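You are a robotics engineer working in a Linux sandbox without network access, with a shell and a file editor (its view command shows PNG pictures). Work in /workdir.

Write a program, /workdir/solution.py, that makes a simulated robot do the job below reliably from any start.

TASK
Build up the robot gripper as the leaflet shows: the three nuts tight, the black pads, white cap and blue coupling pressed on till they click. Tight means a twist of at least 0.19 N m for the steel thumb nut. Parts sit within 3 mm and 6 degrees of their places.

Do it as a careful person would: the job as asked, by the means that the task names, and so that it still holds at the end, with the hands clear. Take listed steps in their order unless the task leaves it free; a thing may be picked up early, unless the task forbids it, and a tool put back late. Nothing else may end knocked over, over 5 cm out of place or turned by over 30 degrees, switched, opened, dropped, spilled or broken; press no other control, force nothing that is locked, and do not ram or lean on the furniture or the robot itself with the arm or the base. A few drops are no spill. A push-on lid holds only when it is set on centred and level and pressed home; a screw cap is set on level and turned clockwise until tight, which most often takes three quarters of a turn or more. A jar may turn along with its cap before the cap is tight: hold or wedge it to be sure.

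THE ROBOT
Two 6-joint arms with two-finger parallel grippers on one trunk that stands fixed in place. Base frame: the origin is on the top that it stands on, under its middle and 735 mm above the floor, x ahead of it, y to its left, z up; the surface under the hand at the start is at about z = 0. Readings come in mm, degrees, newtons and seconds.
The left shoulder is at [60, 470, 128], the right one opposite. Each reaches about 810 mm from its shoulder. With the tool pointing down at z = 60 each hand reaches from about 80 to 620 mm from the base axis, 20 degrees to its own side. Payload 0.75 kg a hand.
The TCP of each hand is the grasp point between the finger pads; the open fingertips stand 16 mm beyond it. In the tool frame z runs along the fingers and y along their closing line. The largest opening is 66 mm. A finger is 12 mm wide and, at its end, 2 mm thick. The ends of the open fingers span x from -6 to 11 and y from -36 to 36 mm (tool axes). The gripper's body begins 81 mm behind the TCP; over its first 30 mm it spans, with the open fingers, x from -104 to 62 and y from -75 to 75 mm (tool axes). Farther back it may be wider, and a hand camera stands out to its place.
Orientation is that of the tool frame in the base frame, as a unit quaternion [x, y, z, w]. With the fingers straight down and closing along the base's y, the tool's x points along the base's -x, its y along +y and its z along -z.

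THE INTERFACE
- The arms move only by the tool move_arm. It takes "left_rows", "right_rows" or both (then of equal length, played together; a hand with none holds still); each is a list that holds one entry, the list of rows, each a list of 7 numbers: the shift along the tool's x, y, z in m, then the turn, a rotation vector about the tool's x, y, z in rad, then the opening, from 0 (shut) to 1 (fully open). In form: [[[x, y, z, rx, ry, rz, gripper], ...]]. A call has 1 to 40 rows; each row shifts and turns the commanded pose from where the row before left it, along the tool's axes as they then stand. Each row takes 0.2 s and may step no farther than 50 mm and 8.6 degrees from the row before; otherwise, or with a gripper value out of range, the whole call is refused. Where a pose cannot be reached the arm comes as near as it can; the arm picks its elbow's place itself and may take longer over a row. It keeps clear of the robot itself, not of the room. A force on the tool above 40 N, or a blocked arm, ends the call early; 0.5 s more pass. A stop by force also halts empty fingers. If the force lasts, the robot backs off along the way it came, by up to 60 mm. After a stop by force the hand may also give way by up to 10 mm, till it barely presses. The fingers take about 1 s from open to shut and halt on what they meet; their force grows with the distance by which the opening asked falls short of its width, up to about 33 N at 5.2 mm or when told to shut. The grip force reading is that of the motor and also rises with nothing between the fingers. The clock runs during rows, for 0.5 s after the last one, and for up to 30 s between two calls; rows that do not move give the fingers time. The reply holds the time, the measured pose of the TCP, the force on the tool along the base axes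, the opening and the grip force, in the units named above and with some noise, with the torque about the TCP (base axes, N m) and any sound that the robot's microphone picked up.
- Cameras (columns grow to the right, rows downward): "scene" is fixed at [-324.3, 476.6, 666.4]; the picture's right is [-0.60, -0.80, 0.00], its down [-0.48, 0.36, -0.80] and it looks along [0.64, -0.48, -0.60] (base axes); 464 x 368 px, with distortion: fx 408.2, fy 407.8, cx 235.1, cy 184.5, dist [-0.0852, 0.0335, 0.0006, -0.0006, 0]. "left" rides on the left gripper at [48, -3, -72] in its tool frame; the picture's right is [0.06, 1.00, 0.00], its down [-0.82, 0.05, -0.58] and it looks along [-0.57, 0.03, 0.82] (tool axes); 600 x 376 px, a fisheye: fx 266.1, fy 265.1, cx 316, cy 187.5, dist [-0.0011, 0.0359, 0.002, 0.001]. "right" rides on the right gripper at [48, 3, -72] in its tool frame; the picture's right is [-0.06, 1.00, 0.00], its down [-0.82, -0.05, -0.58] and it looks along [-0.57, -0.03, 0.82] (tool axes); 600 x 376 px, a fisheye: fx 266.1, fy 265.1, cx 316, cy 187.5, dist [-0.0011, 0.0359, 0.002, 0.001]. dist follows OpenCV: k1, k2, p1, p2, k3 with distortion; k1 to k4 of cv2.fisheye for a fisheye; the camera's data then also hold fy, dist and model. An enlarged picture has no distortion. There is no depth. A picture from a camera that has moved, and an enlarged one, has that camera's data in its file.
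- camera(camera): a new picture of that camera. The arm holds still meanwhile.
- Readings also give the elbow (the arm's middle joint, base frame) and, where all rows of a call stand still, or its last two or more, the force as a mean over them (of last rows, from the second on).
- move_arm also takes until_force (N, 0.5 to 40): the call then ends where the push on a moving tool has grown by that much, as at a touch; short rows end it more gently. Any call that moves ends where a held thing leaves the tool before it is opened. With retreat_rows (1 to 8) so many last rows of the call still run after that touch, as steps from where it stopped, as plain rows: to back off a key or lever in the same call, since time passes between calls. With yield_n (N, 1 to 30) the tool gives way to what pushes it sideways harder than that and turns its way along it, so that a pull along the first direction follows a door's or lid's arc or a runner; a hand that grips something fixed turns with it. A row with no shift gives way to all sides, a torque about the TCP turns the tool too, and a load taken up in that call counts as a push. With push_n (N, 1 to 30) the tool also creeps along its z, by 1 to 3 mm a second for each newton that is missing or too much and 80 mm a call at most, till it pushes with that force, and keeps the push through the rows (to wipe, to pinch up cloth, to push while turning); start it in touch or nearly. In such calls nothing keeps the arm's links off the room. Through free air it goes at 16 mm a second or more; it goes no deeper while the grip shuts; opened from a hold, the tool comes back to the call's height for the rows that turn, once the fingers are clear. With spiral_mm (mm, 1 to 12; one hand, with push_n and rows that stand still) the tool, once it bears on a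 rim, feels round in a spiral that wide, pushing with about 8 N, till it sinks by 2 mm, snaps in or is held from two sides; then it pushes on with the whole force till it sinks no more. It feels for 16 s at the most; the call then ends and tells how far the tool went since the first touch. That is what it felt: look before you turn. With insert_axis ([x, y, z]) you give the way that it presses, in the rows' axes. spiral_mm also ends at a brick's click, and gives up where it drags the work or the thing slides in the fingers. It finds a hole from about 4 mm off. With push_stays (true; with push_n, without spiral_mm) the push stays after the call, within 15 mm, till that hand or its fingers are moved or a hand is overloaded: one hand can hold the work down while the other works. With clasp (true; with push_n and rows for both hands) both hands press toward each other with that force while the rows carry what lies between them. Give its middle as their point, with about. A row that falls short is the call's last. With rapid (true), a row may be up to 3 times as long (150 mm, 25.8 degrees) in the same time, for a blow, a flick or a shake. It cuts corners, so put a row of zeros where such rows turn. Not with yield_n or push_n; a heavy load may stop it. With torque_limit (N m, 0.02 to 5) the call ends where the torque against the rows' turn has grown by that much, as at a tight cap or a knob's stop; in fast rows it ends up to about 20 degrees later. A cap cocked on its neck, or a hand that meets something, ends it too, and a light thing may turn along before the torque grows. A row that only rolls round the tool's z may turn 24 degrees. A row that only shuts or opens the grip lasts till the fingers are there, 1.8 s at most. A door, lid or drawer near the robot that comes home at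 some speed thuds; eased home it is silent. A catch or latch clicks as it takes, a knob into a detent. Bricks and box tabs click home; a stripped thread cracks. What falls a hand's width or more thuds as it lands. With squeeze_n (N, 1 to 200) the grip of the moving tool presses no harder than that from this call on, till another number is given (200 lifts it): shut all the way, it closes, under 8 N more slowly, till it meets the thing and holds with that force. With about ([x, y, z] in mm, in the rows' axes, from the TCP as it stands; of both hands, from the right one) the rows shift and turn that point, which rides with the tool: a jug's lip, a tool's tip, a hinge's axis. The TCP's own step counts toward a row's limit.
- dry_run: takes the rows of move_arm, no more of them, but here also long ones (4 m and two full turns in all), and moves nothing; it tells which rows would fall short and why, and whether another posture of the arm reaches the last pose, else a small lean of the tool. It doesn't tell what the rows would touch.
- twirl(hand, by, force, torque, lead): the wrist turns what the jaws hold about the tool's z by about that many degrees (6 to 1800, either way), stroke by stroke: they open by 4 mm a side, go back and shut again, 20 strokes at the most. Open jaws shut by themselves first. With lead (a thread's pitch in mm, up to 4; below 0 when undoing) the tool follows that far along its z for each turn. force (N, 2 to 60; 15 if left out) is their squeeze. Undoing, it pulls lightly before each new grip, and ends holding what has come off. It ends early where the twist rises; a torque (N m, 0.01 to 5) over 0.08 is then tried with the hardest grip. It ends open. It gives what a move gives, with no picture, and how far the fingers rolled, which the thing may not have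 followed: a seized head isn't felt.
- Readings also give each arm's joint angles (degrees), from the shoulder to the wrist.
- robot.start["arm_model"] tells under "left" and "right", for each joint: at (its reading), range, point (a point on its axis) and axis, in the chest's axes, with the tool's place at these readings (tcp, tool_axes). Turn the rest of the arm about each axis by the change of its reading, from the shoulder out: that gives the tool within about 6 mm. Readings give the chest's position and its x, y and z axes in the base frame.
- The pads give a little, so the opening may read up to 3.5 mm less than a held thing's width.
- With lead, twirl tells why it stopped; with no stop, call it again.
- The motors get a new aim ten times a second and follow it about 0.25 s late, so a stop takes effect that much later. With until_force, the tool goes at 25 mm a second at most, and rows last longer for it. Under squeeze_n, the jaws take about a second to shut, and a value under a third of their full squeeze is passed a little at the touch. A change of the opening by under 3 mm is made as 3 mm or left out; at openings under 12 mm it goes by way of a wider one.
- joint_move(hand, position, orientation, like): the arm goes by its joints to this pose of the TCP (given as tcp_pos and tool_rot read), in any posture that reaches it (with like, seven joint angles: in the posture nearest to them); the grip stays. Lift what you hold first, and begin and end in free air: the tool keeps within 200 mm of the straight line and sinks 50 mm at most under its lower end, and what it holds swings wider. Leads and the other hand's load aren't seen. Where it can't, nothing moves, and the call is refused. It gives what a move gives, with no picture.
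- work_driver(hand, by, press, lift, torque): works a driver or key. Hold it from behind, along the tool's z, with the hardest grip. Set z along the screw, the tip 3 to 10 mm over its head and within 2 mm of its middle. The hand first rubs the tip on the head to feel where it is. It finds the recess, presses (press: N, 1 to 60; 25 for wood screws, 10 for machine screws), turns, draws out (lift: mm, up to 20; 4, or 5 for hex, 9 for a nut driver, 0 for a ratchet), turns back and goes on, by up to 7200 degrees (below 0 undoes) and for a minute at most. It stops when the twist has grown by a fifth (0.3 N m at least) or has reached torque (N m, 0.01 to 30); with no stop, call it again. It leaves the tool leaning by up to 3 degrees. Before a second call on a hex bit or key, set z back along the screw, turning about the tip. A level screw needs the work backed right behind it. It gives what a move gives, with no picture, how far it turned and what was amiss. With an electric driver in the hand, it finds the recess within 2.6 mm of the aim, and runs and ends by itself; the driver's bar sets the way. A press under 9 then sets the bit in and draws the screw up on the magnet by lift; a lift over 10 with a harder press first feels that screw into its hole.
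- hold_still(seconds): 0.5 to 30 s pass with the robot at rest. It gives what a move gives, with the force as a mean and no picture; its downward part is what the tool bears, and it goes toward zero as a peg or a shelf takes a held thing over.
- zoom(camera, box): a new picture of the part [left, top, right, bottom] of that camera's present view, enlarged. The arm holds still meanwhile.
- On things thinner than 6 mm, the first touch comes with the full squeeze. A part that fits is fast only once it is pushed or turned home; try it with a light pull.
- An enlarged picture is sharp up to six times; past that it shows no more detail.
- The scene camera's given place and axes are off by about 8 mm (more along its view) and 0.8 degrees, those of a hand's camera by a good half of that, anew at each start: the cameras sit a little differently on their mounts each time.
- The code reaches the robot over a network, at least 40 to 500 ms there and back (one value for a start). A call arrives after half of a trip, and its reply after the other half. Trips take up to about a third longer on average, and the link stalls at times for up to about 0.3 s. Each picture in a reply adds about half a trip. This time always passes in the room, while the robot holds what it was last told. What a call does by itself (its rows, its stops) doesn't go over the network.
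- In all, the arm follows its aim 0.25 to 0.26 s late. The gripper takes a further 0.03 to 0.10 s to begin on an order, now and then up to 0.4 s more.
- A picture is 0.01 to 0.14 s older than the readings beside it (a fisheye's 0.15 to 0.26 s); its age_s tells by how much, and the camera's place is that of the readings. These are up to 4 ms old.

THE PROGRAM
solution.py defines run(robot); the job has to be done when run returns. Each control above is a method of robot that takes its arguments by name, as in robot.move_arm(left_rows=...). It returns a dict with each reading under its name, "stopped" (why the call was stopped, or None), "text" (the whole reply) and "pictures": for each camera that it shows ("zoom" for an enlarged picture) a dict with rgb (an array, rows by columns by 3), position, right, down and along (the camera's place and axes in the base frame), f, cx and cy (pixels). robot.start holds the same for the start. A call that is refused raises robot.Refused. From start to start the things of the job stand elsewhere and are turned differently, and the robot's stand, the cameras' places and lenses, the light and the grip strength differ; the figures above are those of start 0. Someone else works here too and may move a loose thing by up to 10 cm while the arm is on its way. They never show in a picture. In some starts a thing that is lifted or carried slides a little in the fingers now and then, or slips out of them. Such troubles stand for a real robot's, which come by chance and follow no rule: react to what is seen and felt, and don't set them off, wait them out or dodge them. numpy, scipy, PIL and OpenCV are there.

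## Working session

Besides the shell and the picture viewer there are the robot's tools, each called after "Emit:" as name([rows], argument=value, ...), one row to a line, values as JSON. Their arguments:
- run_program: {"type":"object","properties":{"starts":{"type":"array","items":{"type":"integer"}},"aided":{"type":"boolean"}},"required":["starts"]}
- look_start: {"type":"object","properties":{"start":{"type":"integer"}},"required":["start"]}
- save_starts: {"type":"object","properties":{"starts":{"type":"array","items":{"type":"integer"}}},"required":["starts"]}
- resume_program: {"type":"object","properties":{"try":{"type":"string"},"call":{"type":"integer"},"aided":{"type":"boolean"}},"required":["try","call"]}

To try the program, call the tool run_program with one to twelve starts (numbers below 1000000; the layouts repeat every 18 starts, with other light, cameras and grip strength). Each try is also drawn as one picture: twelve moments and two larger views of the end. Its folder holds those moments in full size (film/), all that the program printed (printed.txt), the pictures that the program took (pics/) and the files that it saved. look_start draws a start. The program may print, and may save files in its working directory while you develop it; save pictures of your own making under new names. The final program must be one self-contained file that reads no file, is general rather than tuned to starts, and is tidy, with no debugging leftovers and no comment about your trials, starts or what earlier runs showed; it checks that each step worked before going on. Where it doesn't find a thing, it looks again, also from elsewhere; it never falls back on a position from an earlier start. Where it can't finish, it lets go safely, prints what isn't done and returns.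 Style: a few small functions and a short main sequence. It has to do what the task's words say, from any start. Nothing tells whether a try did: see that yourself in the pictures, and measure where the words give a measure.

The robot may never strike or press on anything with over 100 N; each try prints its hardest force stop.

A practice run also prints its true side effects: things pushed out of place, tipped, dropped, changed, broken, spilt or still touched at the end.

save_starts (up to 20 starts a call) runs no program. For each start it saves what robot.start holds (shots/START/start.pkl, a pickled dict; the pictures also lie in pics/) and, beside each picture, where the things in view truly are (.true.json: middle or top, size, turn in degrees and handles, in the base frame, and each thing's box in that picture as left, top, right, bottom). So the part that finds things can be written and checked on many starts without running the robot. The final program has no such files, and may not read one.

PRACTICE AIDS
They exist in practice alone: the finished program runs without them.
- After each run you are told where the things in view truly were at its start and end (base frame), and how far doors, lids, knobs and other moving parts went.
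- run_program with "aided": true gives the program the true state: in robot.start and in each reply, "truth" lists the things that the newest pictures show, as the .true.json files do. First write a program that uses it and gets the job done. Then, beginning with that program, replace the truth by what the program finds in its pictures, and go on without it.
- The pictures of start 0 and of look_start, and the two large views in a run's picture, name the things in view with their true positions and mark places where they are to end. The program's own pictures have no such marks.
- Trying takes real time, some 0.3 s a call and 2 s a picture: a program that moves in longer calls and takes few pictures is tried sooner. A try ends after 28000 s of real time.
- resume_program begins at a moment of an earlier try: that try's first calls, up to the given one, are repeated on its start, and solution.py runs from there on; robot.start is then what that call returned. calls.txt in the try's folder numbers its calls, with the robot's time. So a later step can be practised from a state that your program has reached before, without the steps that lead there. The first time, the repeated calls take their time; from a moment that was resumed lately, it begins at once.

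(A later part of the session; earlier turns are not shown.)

```bash
cd /workdir && cat src/h_calib.py src/i_find.py
```

```text
# ---------------------------------------------------------------- colours

def hues(view):
    """Per pixel: how red and how yellow it is, whatever its brightness."""
    tone = np.log(cv2.GaussianBlur(view.rgb.astype(np.float32), (0, 0), 1.3) + 6)
    return tone[..., :2] - tone[..., 1:]


def silhouette(view, solids, grow=0):
    """The pixels that (shape, pose) pairs cover."""
    mask = np.zeros(view.rgb.shape[:2], np.uint8)
    for shape, pose in solids:
        for corners in shape.corners:
            local = apply(inv(view.pose) @ pose, corners)
            if local[:, 2].min() > 1:
                pixels = (view.centre + view.f * local[:, :2] / local[:, 2:]).clip(-3e4, 3e4)
                cv2.fillConvexPoly(mask, cv2.convexHull(pixels.astype(np.int32)), 1)
    return cv2.dilate(mask, cv2.getStructuringElement(cv2.MORPH_ELLIPSE, (2 * grow + 1,) * 2)) > 0


def learn_wood(arm, views):
    """The table's hue in this arm's camera is the commonest warm one."""
    found = np.vstack([hues(view)[::8, ::8].reshape(-1, 2) for view in views if view.arm is arm])
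    arm.wood = np.median(found[found.sum(1) > np.percentile(found.sum(1), 25)], axis=0)


def colours(view):
    """Per pixel: its colour, told from the table's."""
    if "colours" not in view.cache:
        off = hues(view) - view.arm.wood
        hidden = silhouette(view, view.screens[:1], 6)
        plain = (np.abs(off).max(2) < 0.07) & ~hidden
        if plain.mean() > 0.1:
            off -= np.median(off[plain], axis=0)
        red, yellow = off[..., 0], off[..., 1]
        view.cache["colours"] = np.select(
            [hidden, red > 0.3 + np.maximum(yellow, 0), (red < -0.25) & (yellow > -0.1), yellow > 0.16,
             red + yellow < -0.75, 0.6 * red + yellow < -0.14, (red > 0.1) & (yellow > -0.05)],
            [HIDDEN, RED, OTHER, GOLD, BLUE, GREY, CORK], WOOD).astype(np.uint8)
    return view.cache["colours"]


CELL = 4.0
GRID = np.stack(np.meshgrid(np.arange(-60, 700, CELL), np.arange(-600, 600, CELL), indexing="ij"), -1)


def colours_at(views, height):
    """Per view and per cell of the grid at that height: the colour seen there."""
    points = np.dstack([GRID, np.full(GRID.shape[:2], height)])
    return np.array([cv2.remap(colours(view), view.project(points).astype(np.float32), None, cv2.INTER_NEAREST,
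                               borderValue=HIDDEN) for view in views])


# ---------------------------------------------------------------- the body, and calibrating on it

def find_body(scene, views):
    """Look for a grey disc with table round it, and fit the body there."""
    seen = colours_at(views, TOP)
    grey = ((seen == GREY).sum(0) / np.maximum((seen != HIDDEN).sum(0), 1)).astype(np.float32)
    radius = np.hypot(*np.mgrid[-30:31, -30:31]) * CELL
    disc, ring = radius < 72, (radius > 92) & (radius < 115)
    score = cv2.filter2D(grey, -1, disc / disc.sum() - ring / ring.sum()) + 1e-3 * (seen != HIDDEN).any(0)
    for thing in scene.fixtures:
        score[np.linalg.norm(GRID - thing.pose[:2, 3], axis=2) < 150] = -1
    middle = np.r_[GRID.reshape(-1, 2)[score.argmax()], TOP]
    scene.body = Thing(BODY, shift(*middle))
    scene.things.append(scene.body)
    for arm in sorted(scene.arms, key=lambda arm: arm is not views[-1].arm):
        for far in (230, 280):
            way = vantage(scene, arm, middle, far)
            if way:
                scene.go(arm, way[1])
                view = arm.look(middle, 105)
                tries = [fit([view], scene.body.shape, shift(*middle) @ rz(yaw), [12, 12, 8, 2, 2, 12]) for yaw in range(0, 120, 30)]
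                pose = max(tries, key=lambda t: t[1])[0]
                pose, score = max((fit([view], scene.body.shape, pose @ rz(yaw), [1] * 6) for yaw in (0, 120, 240)), key=lambda t: t[1])[:2]
                if score > 0.6:
                    scene.body.pose = shift(*pose[:2, 3], TOP) @ rz(yaw_of(pose))
                    return True
    scene.things.remove(scene.body)
    return False


ERROR_SIZES = np.array([1.2, 0.6, 0.6, 3.0, 2.5, 3.0, 4, 4, 8, 0.6, 0.6, 0.6])
SIGHTINGS = ((0, 0, 200), (70, 25, 170), (140, 0, 170), (140, -35, 200), (50, -35, 170), (-50, -35, 200),
             (-140, -30, 170), (-140, 10, 220), (-70, 25, 190), (0, 20, 160))  # heading, lean, distance


def adjust(scene, sightings, tips):
    """Find the arms' errors and the body's pose that suit all sightings of the body and of the fingertips."""
    def misfit(x):
        body = inv(shift(*x[:3]) @ rz(x[3]))
        errors = dict(zip(scene.arms, x[4:].reshape(2, 12)))
        gaps = [six_of(body @ forward(arm.side, read + errors[arm][:6]) @ MOUNT[arm.side] @ nudge(errors[arm][6:]) @ seen)
                * [3, 3, 3, 7, 7, 7] for arm, read, seen in sightings]
        gaps += [six_of(MOUNT[arm.side] @ nudge(errors[arm][6:]) @ seen) * [3, 3, 3, 0, 0, 2] for arm, seen in tips]
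        return np.r_[np.ravel(gaps), (x[2] - TOP) / 0.5, x[4:] / np.tile(ERROR_SIZES, 2)]

    x = np.r_[scene.body.pose[:3, 3], yaw_of(scene.body.pose), np.ravel([arm.errors for arm in scene.arms])]
    x = least_squares(misfit, least_squares(misfit, x, max_nfev=4).x, loss="soft_l1", f_scale=2, max_nfev=6).x
    scene.body.pose = shift(*x[:3]) @ rz(x[3])
    for arm, errors in zip(scene.arms, x[4:].reshape(2, 12)):
        arm.errors = errors


def calibrate(scene):
    """Let each hand's camera look at the body from all round; tells whether both have seen enough of it."""
    sightings, tips = [], []
    for arm in sorted(scene.arms, key=lambda arm: arm is not scene.busy):
        count = 0
        for heading, lean, far in SIGHTINGS:
            middle = scene.body.pose[:3, 3]
            outward = np.degrees(np.arctan2(*(middle - shoulder(arm.side))[1::-1]))
            way = vantage(scene, arm, middle, far, [lean, lean * 0.7, lean - 12], outward + heading + np.array([0, -15, 15]))
            if way:
                scene.go(arm, way[1])
                view = arm.look(middle, 90)
                sigma = np.array([12, 12, 12, 3.5, 3.5, 3.5]) / (1, 1.7, 2.5, 3.5, 5)[min(count, 4)]
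                pose, score, _ = max((fit([view], scene.body.shape, scene.body.pose, sigma * k) for k in (0.4, 1)), key=lambda t: t[1])
                say('calib', arm.side, heading, lean, six_of(inv(scene.body.pose) @ pose), round(score, 2))  # DEV
                if score > 0.65:
                    count += 1
                    sightings.append((arm, view.read, inv(view.pose) @ pose))
                    view.screens = []
                    pose, score, _ = fit([view], fingertips(view.width), view.tool, [1, 1, 1.5, 0.05, 0.05, 0.5])
                    if count > 3 and score > 0.75:
                        tips.append((arm, inv(view.pose) @ pose))
                    adjust(scene, sightings, tips)
        say('errors', arm.side, arm.errors, six_of(scene.body.pose))  # DEV
        if count < 4:
            return False
    return True


def survey(scene, offset=0.0):
    """Views of the whole table within reach, from above."""
    views = []
    for arm in sorted(scene.arms, key=lambda arm: arm is not scene.busy):
        spots = ((290, 420), (470, 420), (480, 250), (280, 255), (100, 260), (110, 85), (280, 85), (450, 80))
        for x, y in spots[::-1 if scene.busy is arm else 1]:
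            point = np.array([x + offset, offset / 2 - SIGN[arm.side] * y, 0])
            way = vantage(scene, arm, point, 350)
            if way:
                scene.go(arm, way[1])
                views.append(arm.look(point, 150))
    return views


# ---------------------------------------------------------------- finding the parts

LEAFLET = 420.0  # its width
SURE = 0.68  # a likeness that needs no second opinion
NEAR = 230.0  # a view from nearer than this overrules the earlier ones


def patches(mask):
    count, labels = cv2.connectedComponents(mask.astype(np.uint8))
    return [labels == k for k in range(1, count)]


def morph(mask, how, *size):
    return cv2.morphologyEx(np.uint8(mask), how, np.ones((size[0], size[-1]))) > 0


def mark_boards(scene, views):
    """Note the cork boards, and whatever stands on one that is not the kit's own."""
    seen = colours_at(views, 15)
    share = np.isin(seen, (CORK, GOLD, RED, BLUE)).sum(0) / np.maximum((seen != HIDDEN).sum(0), 1)
    for patch in patches(morph(share > 0.3, cv2.MORPH_OPEN, 3)):
        if (patch & (seen == CORK).any(0)).sum() * CELL ** 2 > 3000:
            middle, size, angle = cv2.minAreaRect(GRID[patch].astype(np.float32))
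            pose = shift(*middle) @ rz(angle + 90 * (size[0] > size[1]))
            view = min(views, key=lambda view: np.linalg.norm(view.project([*middle, 15]) - view.centre))
            found, score, _ = max((fit([view], cork_shape(), pose @ rz(half), [7, 7, 1, 0.3, 0.3, 4]) for half in (0, 180)),
                                  key=lambda t: t[1])
            laden = np.isin(seen, (GOLD, RED, BLUE)).any(0)[morph(patch, cv2.MORPH_ERODE, 7)].mean() > 0.1
            say('cork', middle, size, score, np.isin(seen, (GOLD, RED, BLUE)).any(0)[morph(patch, cv2.MORPH_ERODE, 7)].mean())  # DEV
            rough = Shape().block(*np.outer(np.sort(size) / 2 + 8, [-1, 1]), (0, 50 if laden else 17))
            scene.things.append(Thing(rough, pose) if laden or score < 0.55 else Thing(cork_shape(), found))


def mark_leaflets(scene, views):
    """Note the leaflets, which lean back from a line on the table."""
    seen = colours_at(views, 0)
    solid = (seen == GREY).any(0) & ((seen == WOOD).sum(0) <= (seen == GREY).sum(0) / 4)
    solid[GRID[..., 0] < scene.body.pose[0, 3] + 130] = 0
    solid = morph(morph(solid, cv2.MORPH_CLOSE, 2), cv2.MORPH_OPEN, 9)
    for patch in patches(morph(solid, cv2.MORPH_DILATE, 9, 25)):
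        columns = (patch & solid).any(0)
        xs, ys = GRID[(patch & solid).argmax(0), 0, 0][columns], GRID[0, columns, 1]
        front = xs < np.percentile(xs, 30) + 25
        if front.sum() > 12:
            ys, (slope, x) = ys[front], np.polyfit(ys[front], xs[front], 1)
            more = np.clip(LEAFLET - np.ptp(ys), 0, 50) + 4
            corners = [(x + slope * y + back, y, z) for y in (ys.min() - more, ys.max() + more)
                       for back, z in ((-6, 0), (125, 280), (220, 280), (220, 0))]
            scene.things.append(Thing(Shape().hull(corners), np.eye(4)))


def likeness(view, kind, pose, patch):
    """How well a part at that pose accounts for the edges, the colour and the shade of a patch."""
    inside = silhouette(view, [(kind.shape, pose)]) & ~view.hidden
    own = inside & (colours(view) == kind.colour)
    if own.sum() < max(20, kind.fill * inside.sum()) or kind.colour == GREY and (colours(view)[inside] == GOLD).mean() > 0.3:
        return 0.0
    table = morph(inside, cv2.MORPH_DILATE, 15) & ~inside & ~view.hidden
    shade = np.median(view.rgb[own]) / np.median(view.rgb[table]) if table.any() else kind.shade[0]
    covered = morph(inside, cv2.MORPH_DILATE, 7)[patch].mean()
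    view.last = round(own.sum() / inside.sum(), 2), round(float(shade), 2), round(float(covered), 2)  # DEV
    return match([view], kind.shape, pose) * (0.4 + 0.6 * covered) * (1 if kind.shade[0] <= shade <= kind.shade[1] else 0.6)


def on_table(kind, pose):
    """A frame under the part's middle, along the table."""
    return shift(*(pose @ kind.middle)[:2, 3])


def guesses(view, patch, kind, rest):
    """The likeliest few poses of a part that lies that way where a patch is, by its edges alone."""
    depth = cv2.distanceTransform(np.uint8(morph(patch, cv2.MORPH_CLOSE, 15)), cv2.DIST_L2, 3)
    seeds = np.array([np.argwhere(patch).mean(0), np.argwhere(depth > 0.9 * depth.max())[0]])[:, ::-1]
    spots = view.on_plane(seeds, min(apply(rest, kind.points)[:, 2].max(), 20) * 0.7)[:, :2]
    steps = np.array([(x, y, 0) for x in range(-8, 9, 2) for y in range(-8, 9, 2)], float)
    blur = 3 if view.pose[2, 3] > NEAR else 6
    tries = []
    for spot in spots[:1 + (np.linalg.norm(spots[0] - spots[1]) > 8)]:
        for yaw in range(0, kind.period if abs(rest[2, 2]) > 0.9 else 360, 15):
            pose = shift(*spot) @ rz(yaw) @ rest
            outline = Outline(view, kind.shape, pose)
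            if len(outline.points) > 20:
                score = outline.support(np.c_[steps @ pose[:3, :3], 0 * steps], blur).mean(1)
                tries.append((score.max(), shift(*steps[score.argmax()]) @ pose))
    return sorted(tries, key=lambda t: -t[0])[:3]


def settle(view, patch, kind, pose, sigma):
    """The likeness, kind and pose of a part on the table, fitted from a guess."""
    pose = fit([view], kind.shape, pose, [sigma, sigma, 1.5, 0.4, 0.4, 5], on_table(kind, pose))[0]
    return likeness(view, kind, pose, patch), kind, pose


def identify(view, patch, hints, whole):
    """How surely a patch shows a part, its kind and its pose: as a known thing, else in the usual ways to lie, else in any."""
    shown = np.bincount(colours(view)[patch], minlength=8) / patch.sum()
    colour = next((c for c in (RED, BLUE, GOLD) if shown[c] > 0.25), GREY)
    patch = patch & (colours(view) == colour)
    found = [(0.0, None, None)] + [settle(view, patch, t.kind, t.pose, 4) for t in hints if t.kind.colour == colour]
    for rests, doubt in ((slice(1), 0.0), (slice(1, None), 0.08)):
        if whole and patch.sum() > 20 and max(t[0] for t in found) < SURE:
            rough = [(likeness(view, kind, pose, patch) ** 0.3 * score, kind, pose) for kind in KINDS if kind.colour == colour
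                     for rest in kind.rests[rests] for score, pose in guesses(view, patch, kind, rest)]
            fitted = [settle(view, patch, kind, pose, 1.5) for score, kind, pose in sorted(rough, key=lambda g: -g[0])[:4] if score]
            found += [(score - doubt, kind, pose) for score, kind, pose in fitted]
    best = max(found, key=lambda t: t[0])
    if best[1] in (JAW, FINGER, COUPLING, PAD):
        frame = on_table(*best[1:])
        best = max(best, settle(view, patch, best[1], frame @ rz(180) @ inv(frame) @ best[2], 3), key=lambda t: t[0])
    return best


def in_sight(view, thing):
    """The share of a thing's edges that nothing hides in a view."""
    screens, view.screens = view.screens, []
    whole = Outline(view, thing.shape, thing.pose, framed=False).seen.sum()
    view.screens = screens
    return Outline(view, thing.shape, thing.pose).seen.sum() / max(whole, 1)


def lump(outline):
    """Something unknown that stands on these points of the table."""
    middle = np.r_[outline.mean(0)[:2], 0]
    rim = cv2.convexHull((outline - middle)[:, :2].astype(np.float32))[:, 0]
    return Thing(Shape().hull([(*(0.8 * p), z) for p in rim for z in (0, 20)]), shift(*middle), loose=True)


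def sighted(scene, view):
    """The loose things that a view shows."""
    coloured = ~np.isin(colours(view), (WOOD, CORK, HIDDEN)) & ~view.hidden
    known = [(t, silhouette(view, [(t.shape, t.pose)], 4)) for t in scene.things if t.loose and t.kind]
    found = []
    for _ in range(3):
        taken = silhouette(view, [(t.shape, t.pose) for t in found], round(2.5 * view.f / view.pose[2, 3]))
        for patch in patches(morph(coloured & ~taken, cv2.MORPH_CLOSE, 5)):
            outline = view.on_plane(np.argwhere(patch)[:, ::-1], 10)
            area = patch.sum() * (np.linalg.norm(outline[0] - view.pose[:3, 3]) / view.f) ** 2
            if not 35 < area < 5000 or outline[:, 0].mean() < 0:
                continue
            whole = patch[2:-2, 2:-2].sum() == patch.sum()
            score, kind, pose = identify(view, patch, [t for t, covered in known if covered[patch].mean() > 0.2], whole)
            thing = Thing(kind.shape, pose, kind, True) if score > 0.5 else None
            if kind: say('   patch', view.n, outline.mean(0)[:2].round(), round(area), kind and kind.name, round(score, 2), thing and round(in_sight(view, thing), 2), kind and likeness(view, kind, pose, patch) and view.last)  # DEV
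            if thing and in_sight(view, thing) > 0.5 and not any(clash(thing, other) for other in found):
                thing.score = score * min(1.0, 0.1 + in_sight(view, thing))
                found.append(thing)
            elif area > 120 and whole and not morph(patch, cv2.MORPH_DILATE, 5)[view.hidden | taken].any():
                found.append(lump(outline))
            else:
                coloured &= ~patch
    return found


def clash(a, b):
    """Whether two things would stand in the same place."""
    return distance(a.pose, b.pose) < 60 and any(
        p.shape.gaps(apply(inv(p.pose) @ q.pose, [c.mean(0) for c in q.shape.corners])).min() < 1 for p, q in ((a, b), (b, a)))


def take_in(scene, view):
    """Bring the list of loose things up to date with a view; gives those that it shows."""
    view.screens = view.screens[:1] + [(t.shape, t.pose) for t in scene.fixtures + scene.things if not t.loose]
    view.hidden = silhouette(view, view.screens, 3)
    found = sighted(scene, view)
    for old in [thing for thing in scene.things if thing.loose]:
        near = distance(view.pose, old.pose) < NEAR
        rivals = [new for new in found if clash(new, old) or new.kind and new.kind is old.kind
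                  and distance(new.pose @ new.kind.middle, old.pose @ new.kind.middle) < 9.5]
        covered = silhouette(view, [(old.shape, old.pose)])
        clear = covered[3:-3, 3:-3].sum() == covered.sum() > 0 and view.hidden[covered].mean() < 0.15
        if old.kind and old.kind.colour == GREY and clear and (colours(view)[covered] == GOLD).mean() > 0.5:
            old.kind, old.score = None, 1.0
        if rivals and max(new.score for new in rivals) < old.score - 0.25 * near:
            found = [new for new in found if new not in rivals]
        elif rivals or clear and (near or (colours(view)[covered] == WOOD).mean() > 0.9):
            scene.things.remove(old)
    scene.things += found
    view.cache.clear()
    return found


def look_over(scene, arm, point, fars, radius):
    """Look down at a spot of the table, from the first of these distances that suits; gives the loose things seen."""
    for far in fars:
        way = vantage(scene, arm, point, far)
        if way:
            scene.go(arm, way[1])
            return take_in(scene, arm.look(point, radius))
    return []
```

```bash
cd /workdir && cat src/j_plan.py src/k_handle.py
```

```text
# ---------------------------------------------------------------- choosing arms and grasps

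Stand = collections.namedtuple("Stand", "cost part opening")  # the part's pose, and how wide the fingers open there
Plan = collections.namedtuple("Plan", "cost arm grasp take put")
Job = collections.namedtuple("Job", "cost arm thing seat goals")  # with no seat, the goals are poses on the table
HOVER = 10.0  # how far over its entry a held part is first looked at
DETOUR = 70.0  # the cost of putting a part down and taking it again


def middle_of(thing):
    return (thing.pose @ thing.kind.middle if thing.kind else thing.pose)[:3, 3]


def seat_pose(scene, seat):
    """Where a part belongs, going by the part that it sits on as that was seen."""
    hosts = {DOWEL: JAW, FINGER: JAW, NUT: JAW, PAD: FINGER}
    host = next((s for s in SEATS if s.kind is hosts.get(seat.kind) and s.slot == seat.slot), None)
    return scene.body.pose @ (scene.built[host.name] @ inv(host.pose) @ seat.pose if host else seat.pose)


def strain(arm, tools, lift):
    """Per tool pose: what its tilt and the arm's posture cost, there and that much higher."""
    tilt = np.degrees(np.arccos(np.clip(-tools[:, 2, 2], -1, 1)))
    roll = np.degrees(np.arcsin(np.minimum(np.abs(tools[:, 2, 1]), 1)))
    cost = np.where((tilt < 64) & (roll < 32), 0.5 * tilt + np.maximum(tilt - 35, 0) + 1.5 * roll, np.inf)
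    able = np.isfinite(cost)
    for q in (inverse(arm.side, shift(z=height) @ tools[able]) for height in (0, lift)):
        spare = np.minimum(q - LOWEST, HIGHEST - q).min(1)
        awkward = 0.06 * np.abs(q[:, 3]) + 0.01 * np.abs(q[:, 5]) + np.maximum(10 - spare, 0) + np.maximum(48 - q[:, 2], 0)
        cost[able] += np.where(spare > 0, awkward, np.inf)
    return cost


def best_stand(scene, arm, grasp, parts, lift, budget, but):
    """The cheapest of these poses of a part at which an arm can open that grasp, or None."""
    tools = parts @ grasp.tool
    costs, best = strain(arm, tools, lift), None
    for k in np.argsort(costs):
        if costs[k] >= budget:
            break
        room, opening = -np.inf, None
        for gap in (6, 4, 2.5, 1.8):
            width = min(grasp.width + 2 * gap, FULL)
            found = min(scene.room_for(tools[k], width, but, floor=20), (width - grasp.width) / 2 - 1)
            if found > room:
                room, opening = found, width
            if room > gap - 3 or room < -6:
                break
        cost = costs[k] + 12 * max(3.5 - room, 0) + 60 * max(0.8 - room, 0)
        if room > -0.5 and cost < budget:
            budget, best = cost, Stand(cost, parts[k], opening)
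    return best


def plan(scene, thing, seat, goals, arms, starts=None, budget=420.0):
    """The cheapest way to take a part (where it is, or at one of the starts) to one of the goals in one grasp, or None."""
    kind, best, lift = thing.kind, None, seat.entry - seat.rest + HOVER if seat else 25
    starts, but = (thing.pose @ kind.alike, ()) if starts is None else (starts, [thing])
    grasps = [g for g in kind.grasps if not (seat and kind is NUT) or g.tool[2, 2] < -0.999]
    bounds = [(g.cost + strain(arm, starts @ g.tool, 25).min(), arm, g) for arm in arms for g in grasps]
    bounds = [(cost, strain(arm, goals @ g.tool, lift).min(), arm, g) for cost, arm, g in bounds if cost < budget]
    for first, second, arm, grasp in sorted(bounds, key=lambda b: b[0] + b[1]):
        if first + second >= budget - 1:
            break
        take = best_stand(scene, arm, grasp, starts, 25, budget - grasp.cost - second, but)
        put = take and best_stand(scene, arm, grasp, goals, lift, budget - grasp.cost - take.cost, [thing])
        if put:
            budget = grasp.cost + take.cost + put.cost
            best = Plan(budget, arm, grasp, take, put)
    return best


def goals_at(scene, seat):
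    return seat_pose(scene, seat) @ shift(z=seat.rest) @ seat.kind.turns


def free_spots(scene, arm, but=()):
    """A few spots of the table, well within an arm's reach, with the most room round them."""
    spots = np.array(list(itertools.product(range(90, 450, 20), range(-360, 361, 20), [8])), float)
    spots = spots[np.abs(np.linalg.norm((spots - shoulder(arm.side))[:, :2], axis=1) - 380) < 160]
    room, chosen = scene.gaps(spots, but, 90) - 0.03 * np.abs(spots[:, 1]), []
    while len(chosen) < 7 and (room.max() > 35 or not chosen):
        chosen.append(spots[room.argmax()])
        room[np.linalg.norm(spots - chosen[-1], axis=1) < 75] = -np.inf
    return [shift(x, y) for x, y, _ in chosen]


def detours(scene, thing, seat, budget):
    """Jobs that put a part down where it is easiest to take to its seat, or at least in the clear."""
    kind = thing.kind
    for arm, rest in itertools.product(scene.arms, kind.rests[:2]):
        if np.linalg.norm((middle_of(thing) - shoulder(arm.side))[:2]) > 720:
            continue
        poses = np.array([spot @ rz(yaw) @ rest for spot in free_spots(scene, arm, [thing]) for yaw in range(0, 360, 20)])
        second = plan(scene, thing, seat, goals_at(scene, seat), scene.arms, poses, budget - DETOUR)
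        for goals, extra in ((second.take.part @ kind.alike, DETOUR), (poses, 2 * DETOUR)) if second else ():
            first = plan(scene, thing, None, goals, [arm], budget=budget - extra - second.cost)
            if first:
                budget = first.cost + second.cost + extra
                yield Job(budget, arm, thing, None, goals)


def choose(scene, seats):
    """The cheapest next job toward filling one of these seats, or None; parts near the body come first."""
    things = sorted((t for t in scene.things if t.kind is seats[0].kind), key=lambda t: distance(t.pose, scene.body.pose))
    best = Job(700.0, None, None, None, None)
    for thing, seat in itertools.product(things[:len(seats)], seats):
        way = plan(scene, thing, seat, goals_at(scene, seat), scene.arms, budget=min(best.cost, 420))
        if way:
            best = Job(way.cost, way.arm, thing, seat, goals_at(scene, seat))
    for thing in things[:len(seats)]:
        if best.cost > DETOUR + 25:
            best = min([best, *detours(scene, thing, best.seat or seats[0], best.cost)], key=lambda job: job.cost)
    return best if best.arm else None


# ---------------------------------------------------------------- taking a part and laying it down

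def sight_part(scene, job):
    """Look at a job's part from close by; gives it as it is seen now."""
    spot = middle_of(job.thing)
    look_over(scene, job.arm, spot, (170, 210, 260), 80)
    near = [t for t in scene.things if t.kind is job.thing.kind and np.linalg.norm(middle_of(t) - spot) < 25]
    if not near:
        raise Mishap("the part is not where it was")
    return min(near, key=lambda t: np.linalg.norm(middle_of(t) - spot))


def hover_over(scene, thing, way):
    """Bring the open fingers to just over a part and look at it once more; gives its pose and the height to come from."""
    arm, kind, part = way.arm, thing.kind, way.take.part
    tool = part @ way.grasp.tool
    clear = min(apply(part, kind.shape.corners[0])[:, 2].max() - (tool @ PINCH)[2, 3], 14) + 7
    arm.opening = way.take.opening
    scene.go(arm, inverse(arm.side, shift(*(clear + 20) * upward(tool)) @ tool))
    arm.reach(shift(*(clear + 3) * upward(tool)) @ tool, 3, tries=2)
    view = arm.look(middle_of(thing), kind.size + 15)
    view.screens += [(t.shape, t.pose) for t in scene.things if t is not thing]
    part, score, _ = fit([view], kind.shape, part, [2, 2, 1.2, 0.4, 0.4, 3], on_table(kind, part))
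    say('    closer', round(score, 2), six_of(inv(tool) @ part @ way.grasp.tool), 'z', round(apply(part, kind.points)[:, 2].min(), 1))  # DEV
    if score < 0.45:
        scene.things.remove(thing)
        raise Mishap("the part does not show under the fingers")
    return part, clear


def lift_out(scene, arm):
    """Lift what is held, first drawing it away from a neighbour that is close or overhangs it."""
    def room(aside):
        tools = [shift(*aside, z) @ arm.pose for z in (2, 10, 18, 26)]
        least = min(min(scene.gaps(apply(tool, arm.load)).min(), scene.room_for(tool, arm.width), 3) for tool in tools)
        return least - 0.03 * np.hypot(*aside)

    aside = max((far * rz(angle)[:2, 0] for far in (0, 6, 12) for angle in range(0, 360, 45 if far else 360)), key=room)
    if aside.any():
        arm.line(shift(*aside, 2) @ arm.aim, 4)
    arm.line(shift(z=26) @ arm.aim, 8)


def pick(scene, thing, way):
    """Close the fingers on a part and lift it."""
    arm, grasp = way.arm, way.grasp
    part, clear = hover_over(scene, thing, way)
    tool = part @ grasp.tool
    arm.reach(shift(*clear * upward(tool)) @ tool, 0.8)
    arm.line(tool, 4)
    for _ in range(3):
        high = (arm.pose @ PINCH - tool @ PINCH)[2, 3]
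        if high > 1.2:
            arm.line(shift(z=-min(high, 2.5)) @ arm.aim, 4)
    off = (inv(arm.pose) @ tool @ PINCH - PINCH)[:3, 3]
    arm.grip(0, squeeze_n=thing.kind.squeeze)
    say('    shut', arm.width, 'of', grasp.width, arm.reply[arm.side + '_grasp_force'], 'off', off)  # DEV
    if not -4.5 < arm.width - grasp.width < 2:
        arm.grip(way.take.opening + 2)
        raise Mishap("the fingers have not closed on the part")
    scene.things.remove(thing)
    arm.kind, arm.held = thing.kind, shift(off[0], 0, off[2]) @ inv(grasp.tool)
    lift_out(scene, arm)
    sight_held(scene, arm)


def sight_held(scene, arm):
    """Bring the pose of the part between the fingers up to date; it may have slid."""
    view = arm.look((arm.pose @ arm.held @ arm.kind.middle)[:3, 3], max(arm.kind.size + 6, 28))
    view.screens.append((scene.body.shape, scene.body.pose))
    still, slid = (fit([view], arm.kind.shape, view.tool @ arm.held, sigma, view.tool @ PINCH)
                   for sigma in ([0.6, 0.3, 0.6, 0.7, 1.5, 0.7], [4, 0.5, 4, 1.5, 10, 1.5]))
    say('    held', [(six_of(inv(PINCH) @ inv(view.tool) @ t[0] @ inv(arm.held) @ PINCH), round(t[1], 2)) for t in (still, slid)])  # DEV
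    pose, score, _ = slid if slid[1] > still[1] + 0.14 else still
    if score < 0.35:
        raise Mishap("the part does not show between the fingers")
    arm.held = inv(view.tool) @ pose


def let_go(arm, opening):
    """Open the fingers and lift them clear."""
    arm.kind = None
    arm.grip(opening)
    arm.rise(30)


def lay_down(scene, arm, stand):
    """Put the held part on the table."""
    scene.go(arm, inverse(arm.side, shift(z=26) @ stand.part @ inv(arm.held)))
    sight_held(scene, arm)
    arm.reach(shift(z=7) @ stand.part @ inv(arm.held), 2, arm.held, 3)
    arm.line(shift(z=-1.5 - (arm.pose @ arm.held - stand.part)[2, 3]) @ arm.aim, 2.5)
    scene.things.append(Thing(arm.kind.shape, stand.part, arm.kind, True))
    let_go(arm, stand.opening)


def put_aside(scene, arm):
    """Put the held part on the table, wherever and however that is handiest."""
    kind, grasp = arm.kind, Grasp(inv(arm.held), arm.width + 1.5, 0)
    poses = np.array([spot @ rz(yaw) @ rest @ same for spot in free_spots(scene, arm) for yaw in range(0, 360, 45)
                      for rest in kind.rests for same in kind.alike[::2]])
    stand = best_stand(scene, arm, grasp, poses, 25, 1000, ())
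    lay_down(scene, arm, stand or Stand(0, poses[strain(arm, poses @ grasp.tool, 25).argmin()], FULL))


# ---------------------------------------------------------------- setting a part in its seat

def sight_body(scene, view):
    """Bring the body's pose up to date with a view."""
    body = scene.body
    level = shift(*body.pose[:2, 3], TOP) @ rz(yaw_of(body.pose))
    for size in (1, 4):
        pose, score, _ = fit([view], body.shape, level, np.array([1.5, 1.5, 1, 0.4, 0.4, 0.7]) * size)
        say('    body', six_of(inv(level) @ pose), round(score, 2))  # DEV
        if score > 0.5:
            body.pose = pose
            return


def tool_for(scene, arm, seat, turned, lift):
    """The tool pose that holds the part that far over its seat, turned like a given pose."""
    goal = max(seat_pose(scene, seat) @ seat.kind.turns, key=lambda p: (p[:3, :3] * turned[:3, :3]).sum())
    if seat.kind.period < 120:
        goal = goal @ rz(yaw_of(inv(goal) @ turned))
    return goal @ shift(z=lift) @ inv(arm.held)


def height_over(scene, arm, seat):
    return (inv(seat_pose(scene, seat)) @ arm.pose @ arm.held)[2, 3]


def offer(scene, arm, seat, turned):
    """Bring the held part to just over its pin or hole, by sight."""
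    for attempt in range(5):
        if attempt < 2:
            sight_held(scene, arm)
        view = arm.look(((arm.pose @ arm.held @ seat.kind.middle)[:3, 3] + seat_pose(scene, seat)[:3, 3]) / 2, 70)
        view.screens.append((seat.kind.shape, view.tool @ arm.held))
        sight_body(scene, view)
        off = six_of(inv(tool_for(scene, arm, seat, turned, seat.entry) @ arm.held) @ arm.pose @ arm.held)
        say('    off', off)  # DEV
        if attempt and np.hypot(*off[:2]) < 0.55 + 0.15 * attempt and np.linalg.norm(off[3:]) < 1.5:
            return
        low = tool_for(scene, arm, seat, turned, seat.rest)
        if not within_limits(inverse(arm.side, low)) or scene.room_for(low, arm.width, floor=20) < -3:
            raise Mishap("the part sits badly in the fingers")
        arm.reach(tool_for(scene, arm, seat, turned, seat.entry + 3.5), 0.5, arm.held)


def lower(scene, arm, seat):
    """Lower the held part straight into its seat; tells whether it has got there."""
    start, top = arm.aim, height_over(scene, arm, seat)
    for height in np.r_[np.arange(seat.entry - 3, seat.rest + 1, -4.0), seat.rest - 1.5, seat.rest - 3.5]:
        arm.line(shift(z=height - top) @ start, 2.5)
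        reached = height_over(scene, arm, seat)
        say('    lower', round(height, 1), six_of(inv(seat_pose(scene, seat)) @ arm.pose @ arm.held)[:5], arm.reply[arm.side + '_force'], arm.clicks)  # DEV
        if reached > height + 5 or reached < seat.rest + 0.5:
            break
    return reached < seat.rest + 2.8


def insert(scene, arm, seat, turned):
    """Put the held part on its pin or in its hole."""
    above = tool_for(scene, arm, seat, turned, seat.entry + HOVER)
    scene.go(arm, raised(arm.side, inverse(arm.side, above), 26))
    arm.reach(above, 3, arm.held, 1)
    for _ in range(5):
        offer(scene, arm, seat, turned)
        if lower(scene, arm, seat) or seat.kind in PRESSED and arm.push(lambda: height_over(scene, arm, seat) < seat.rest + 3, 11):
            return
        say('    BLOCKED')  # DEV
        arm.line(tool_for(scene, arm, seat, turned, seat.entry + HOVER), 6)
    raise Mishap("the part does not go into its seat")


def built_parts(scene, but=None):
    """The shapes and poses of the bare body and of what is built in."""
    return [(BODY, scene.body.pose)] + [(seat.kind.shape, scene.body.pose @ scene.built[seat.name])
                                        for seat in SEATS if seat.name in scene.built and seat is not but]


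def inspect(scene, arm, seat, height=0.0):
    """Look at a seat; gives the view, how well that shows the part there, and how high over its place that stands."""
    place = seat_pose(scene, seat) @ shift(z=height)
    view = arm.look((place @ seat.kind.middle)[:3, 3], 60)
    view.screens.append((seat.kind.shape, place))
    sight_body(scene, view)
    view.screens = view.screens[:1] + built_parts(scene, seat)
    pose, score, _ = fit([view], seat.kind.shape, seat_pose(scene, seat) @ shift(z=height), [0.6, 0.6, 3, 1, 1, 2])
    say('    inspect', six_of(inv(seat_pose(scene, seat)) @ pose), round(score, 2))  # DEV
    return view, score, (inv(seat_pose(scene, seat)) @ pose)[2, 3]


def record(scene, seat, view):
    """Note a part as built in, and where a view shows it and the parts under it."""
    scene.built[seat.name] = inv(scene.body.pose) @ seat_pose(scene, seat)
    for other in SEATS:
        if other.slot == seat.slot and other.name in scene.built:
            view.screens = view.screens[:1] + built_parts(scene, other)
            pose, score, _ = fit([view], other.kind.shape, scene.body.pose @ scene.built[other.name], [0.7, 0.7, 0.1, 0.1, 0.1, 2])
            pose = inv(scene.body.pose) @ pose
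            say('    record', other.name, six_of(inv(other.pose) @ pose), round(score, 2))  # DEV
            if score > 0.55:
                scene.built[other.name] = shift(*pose[:2, 3], other.pose[2, 3]) @ rz(yaw_of(pose))
    assemble(scene)


def assemble(scene):
    scene.body.shape = body_shape()
    for shape, pose in built_parts(scene)[1:]:
        scene.body.shape.join(shape, inv(scene.body.pose) @ pose)
```

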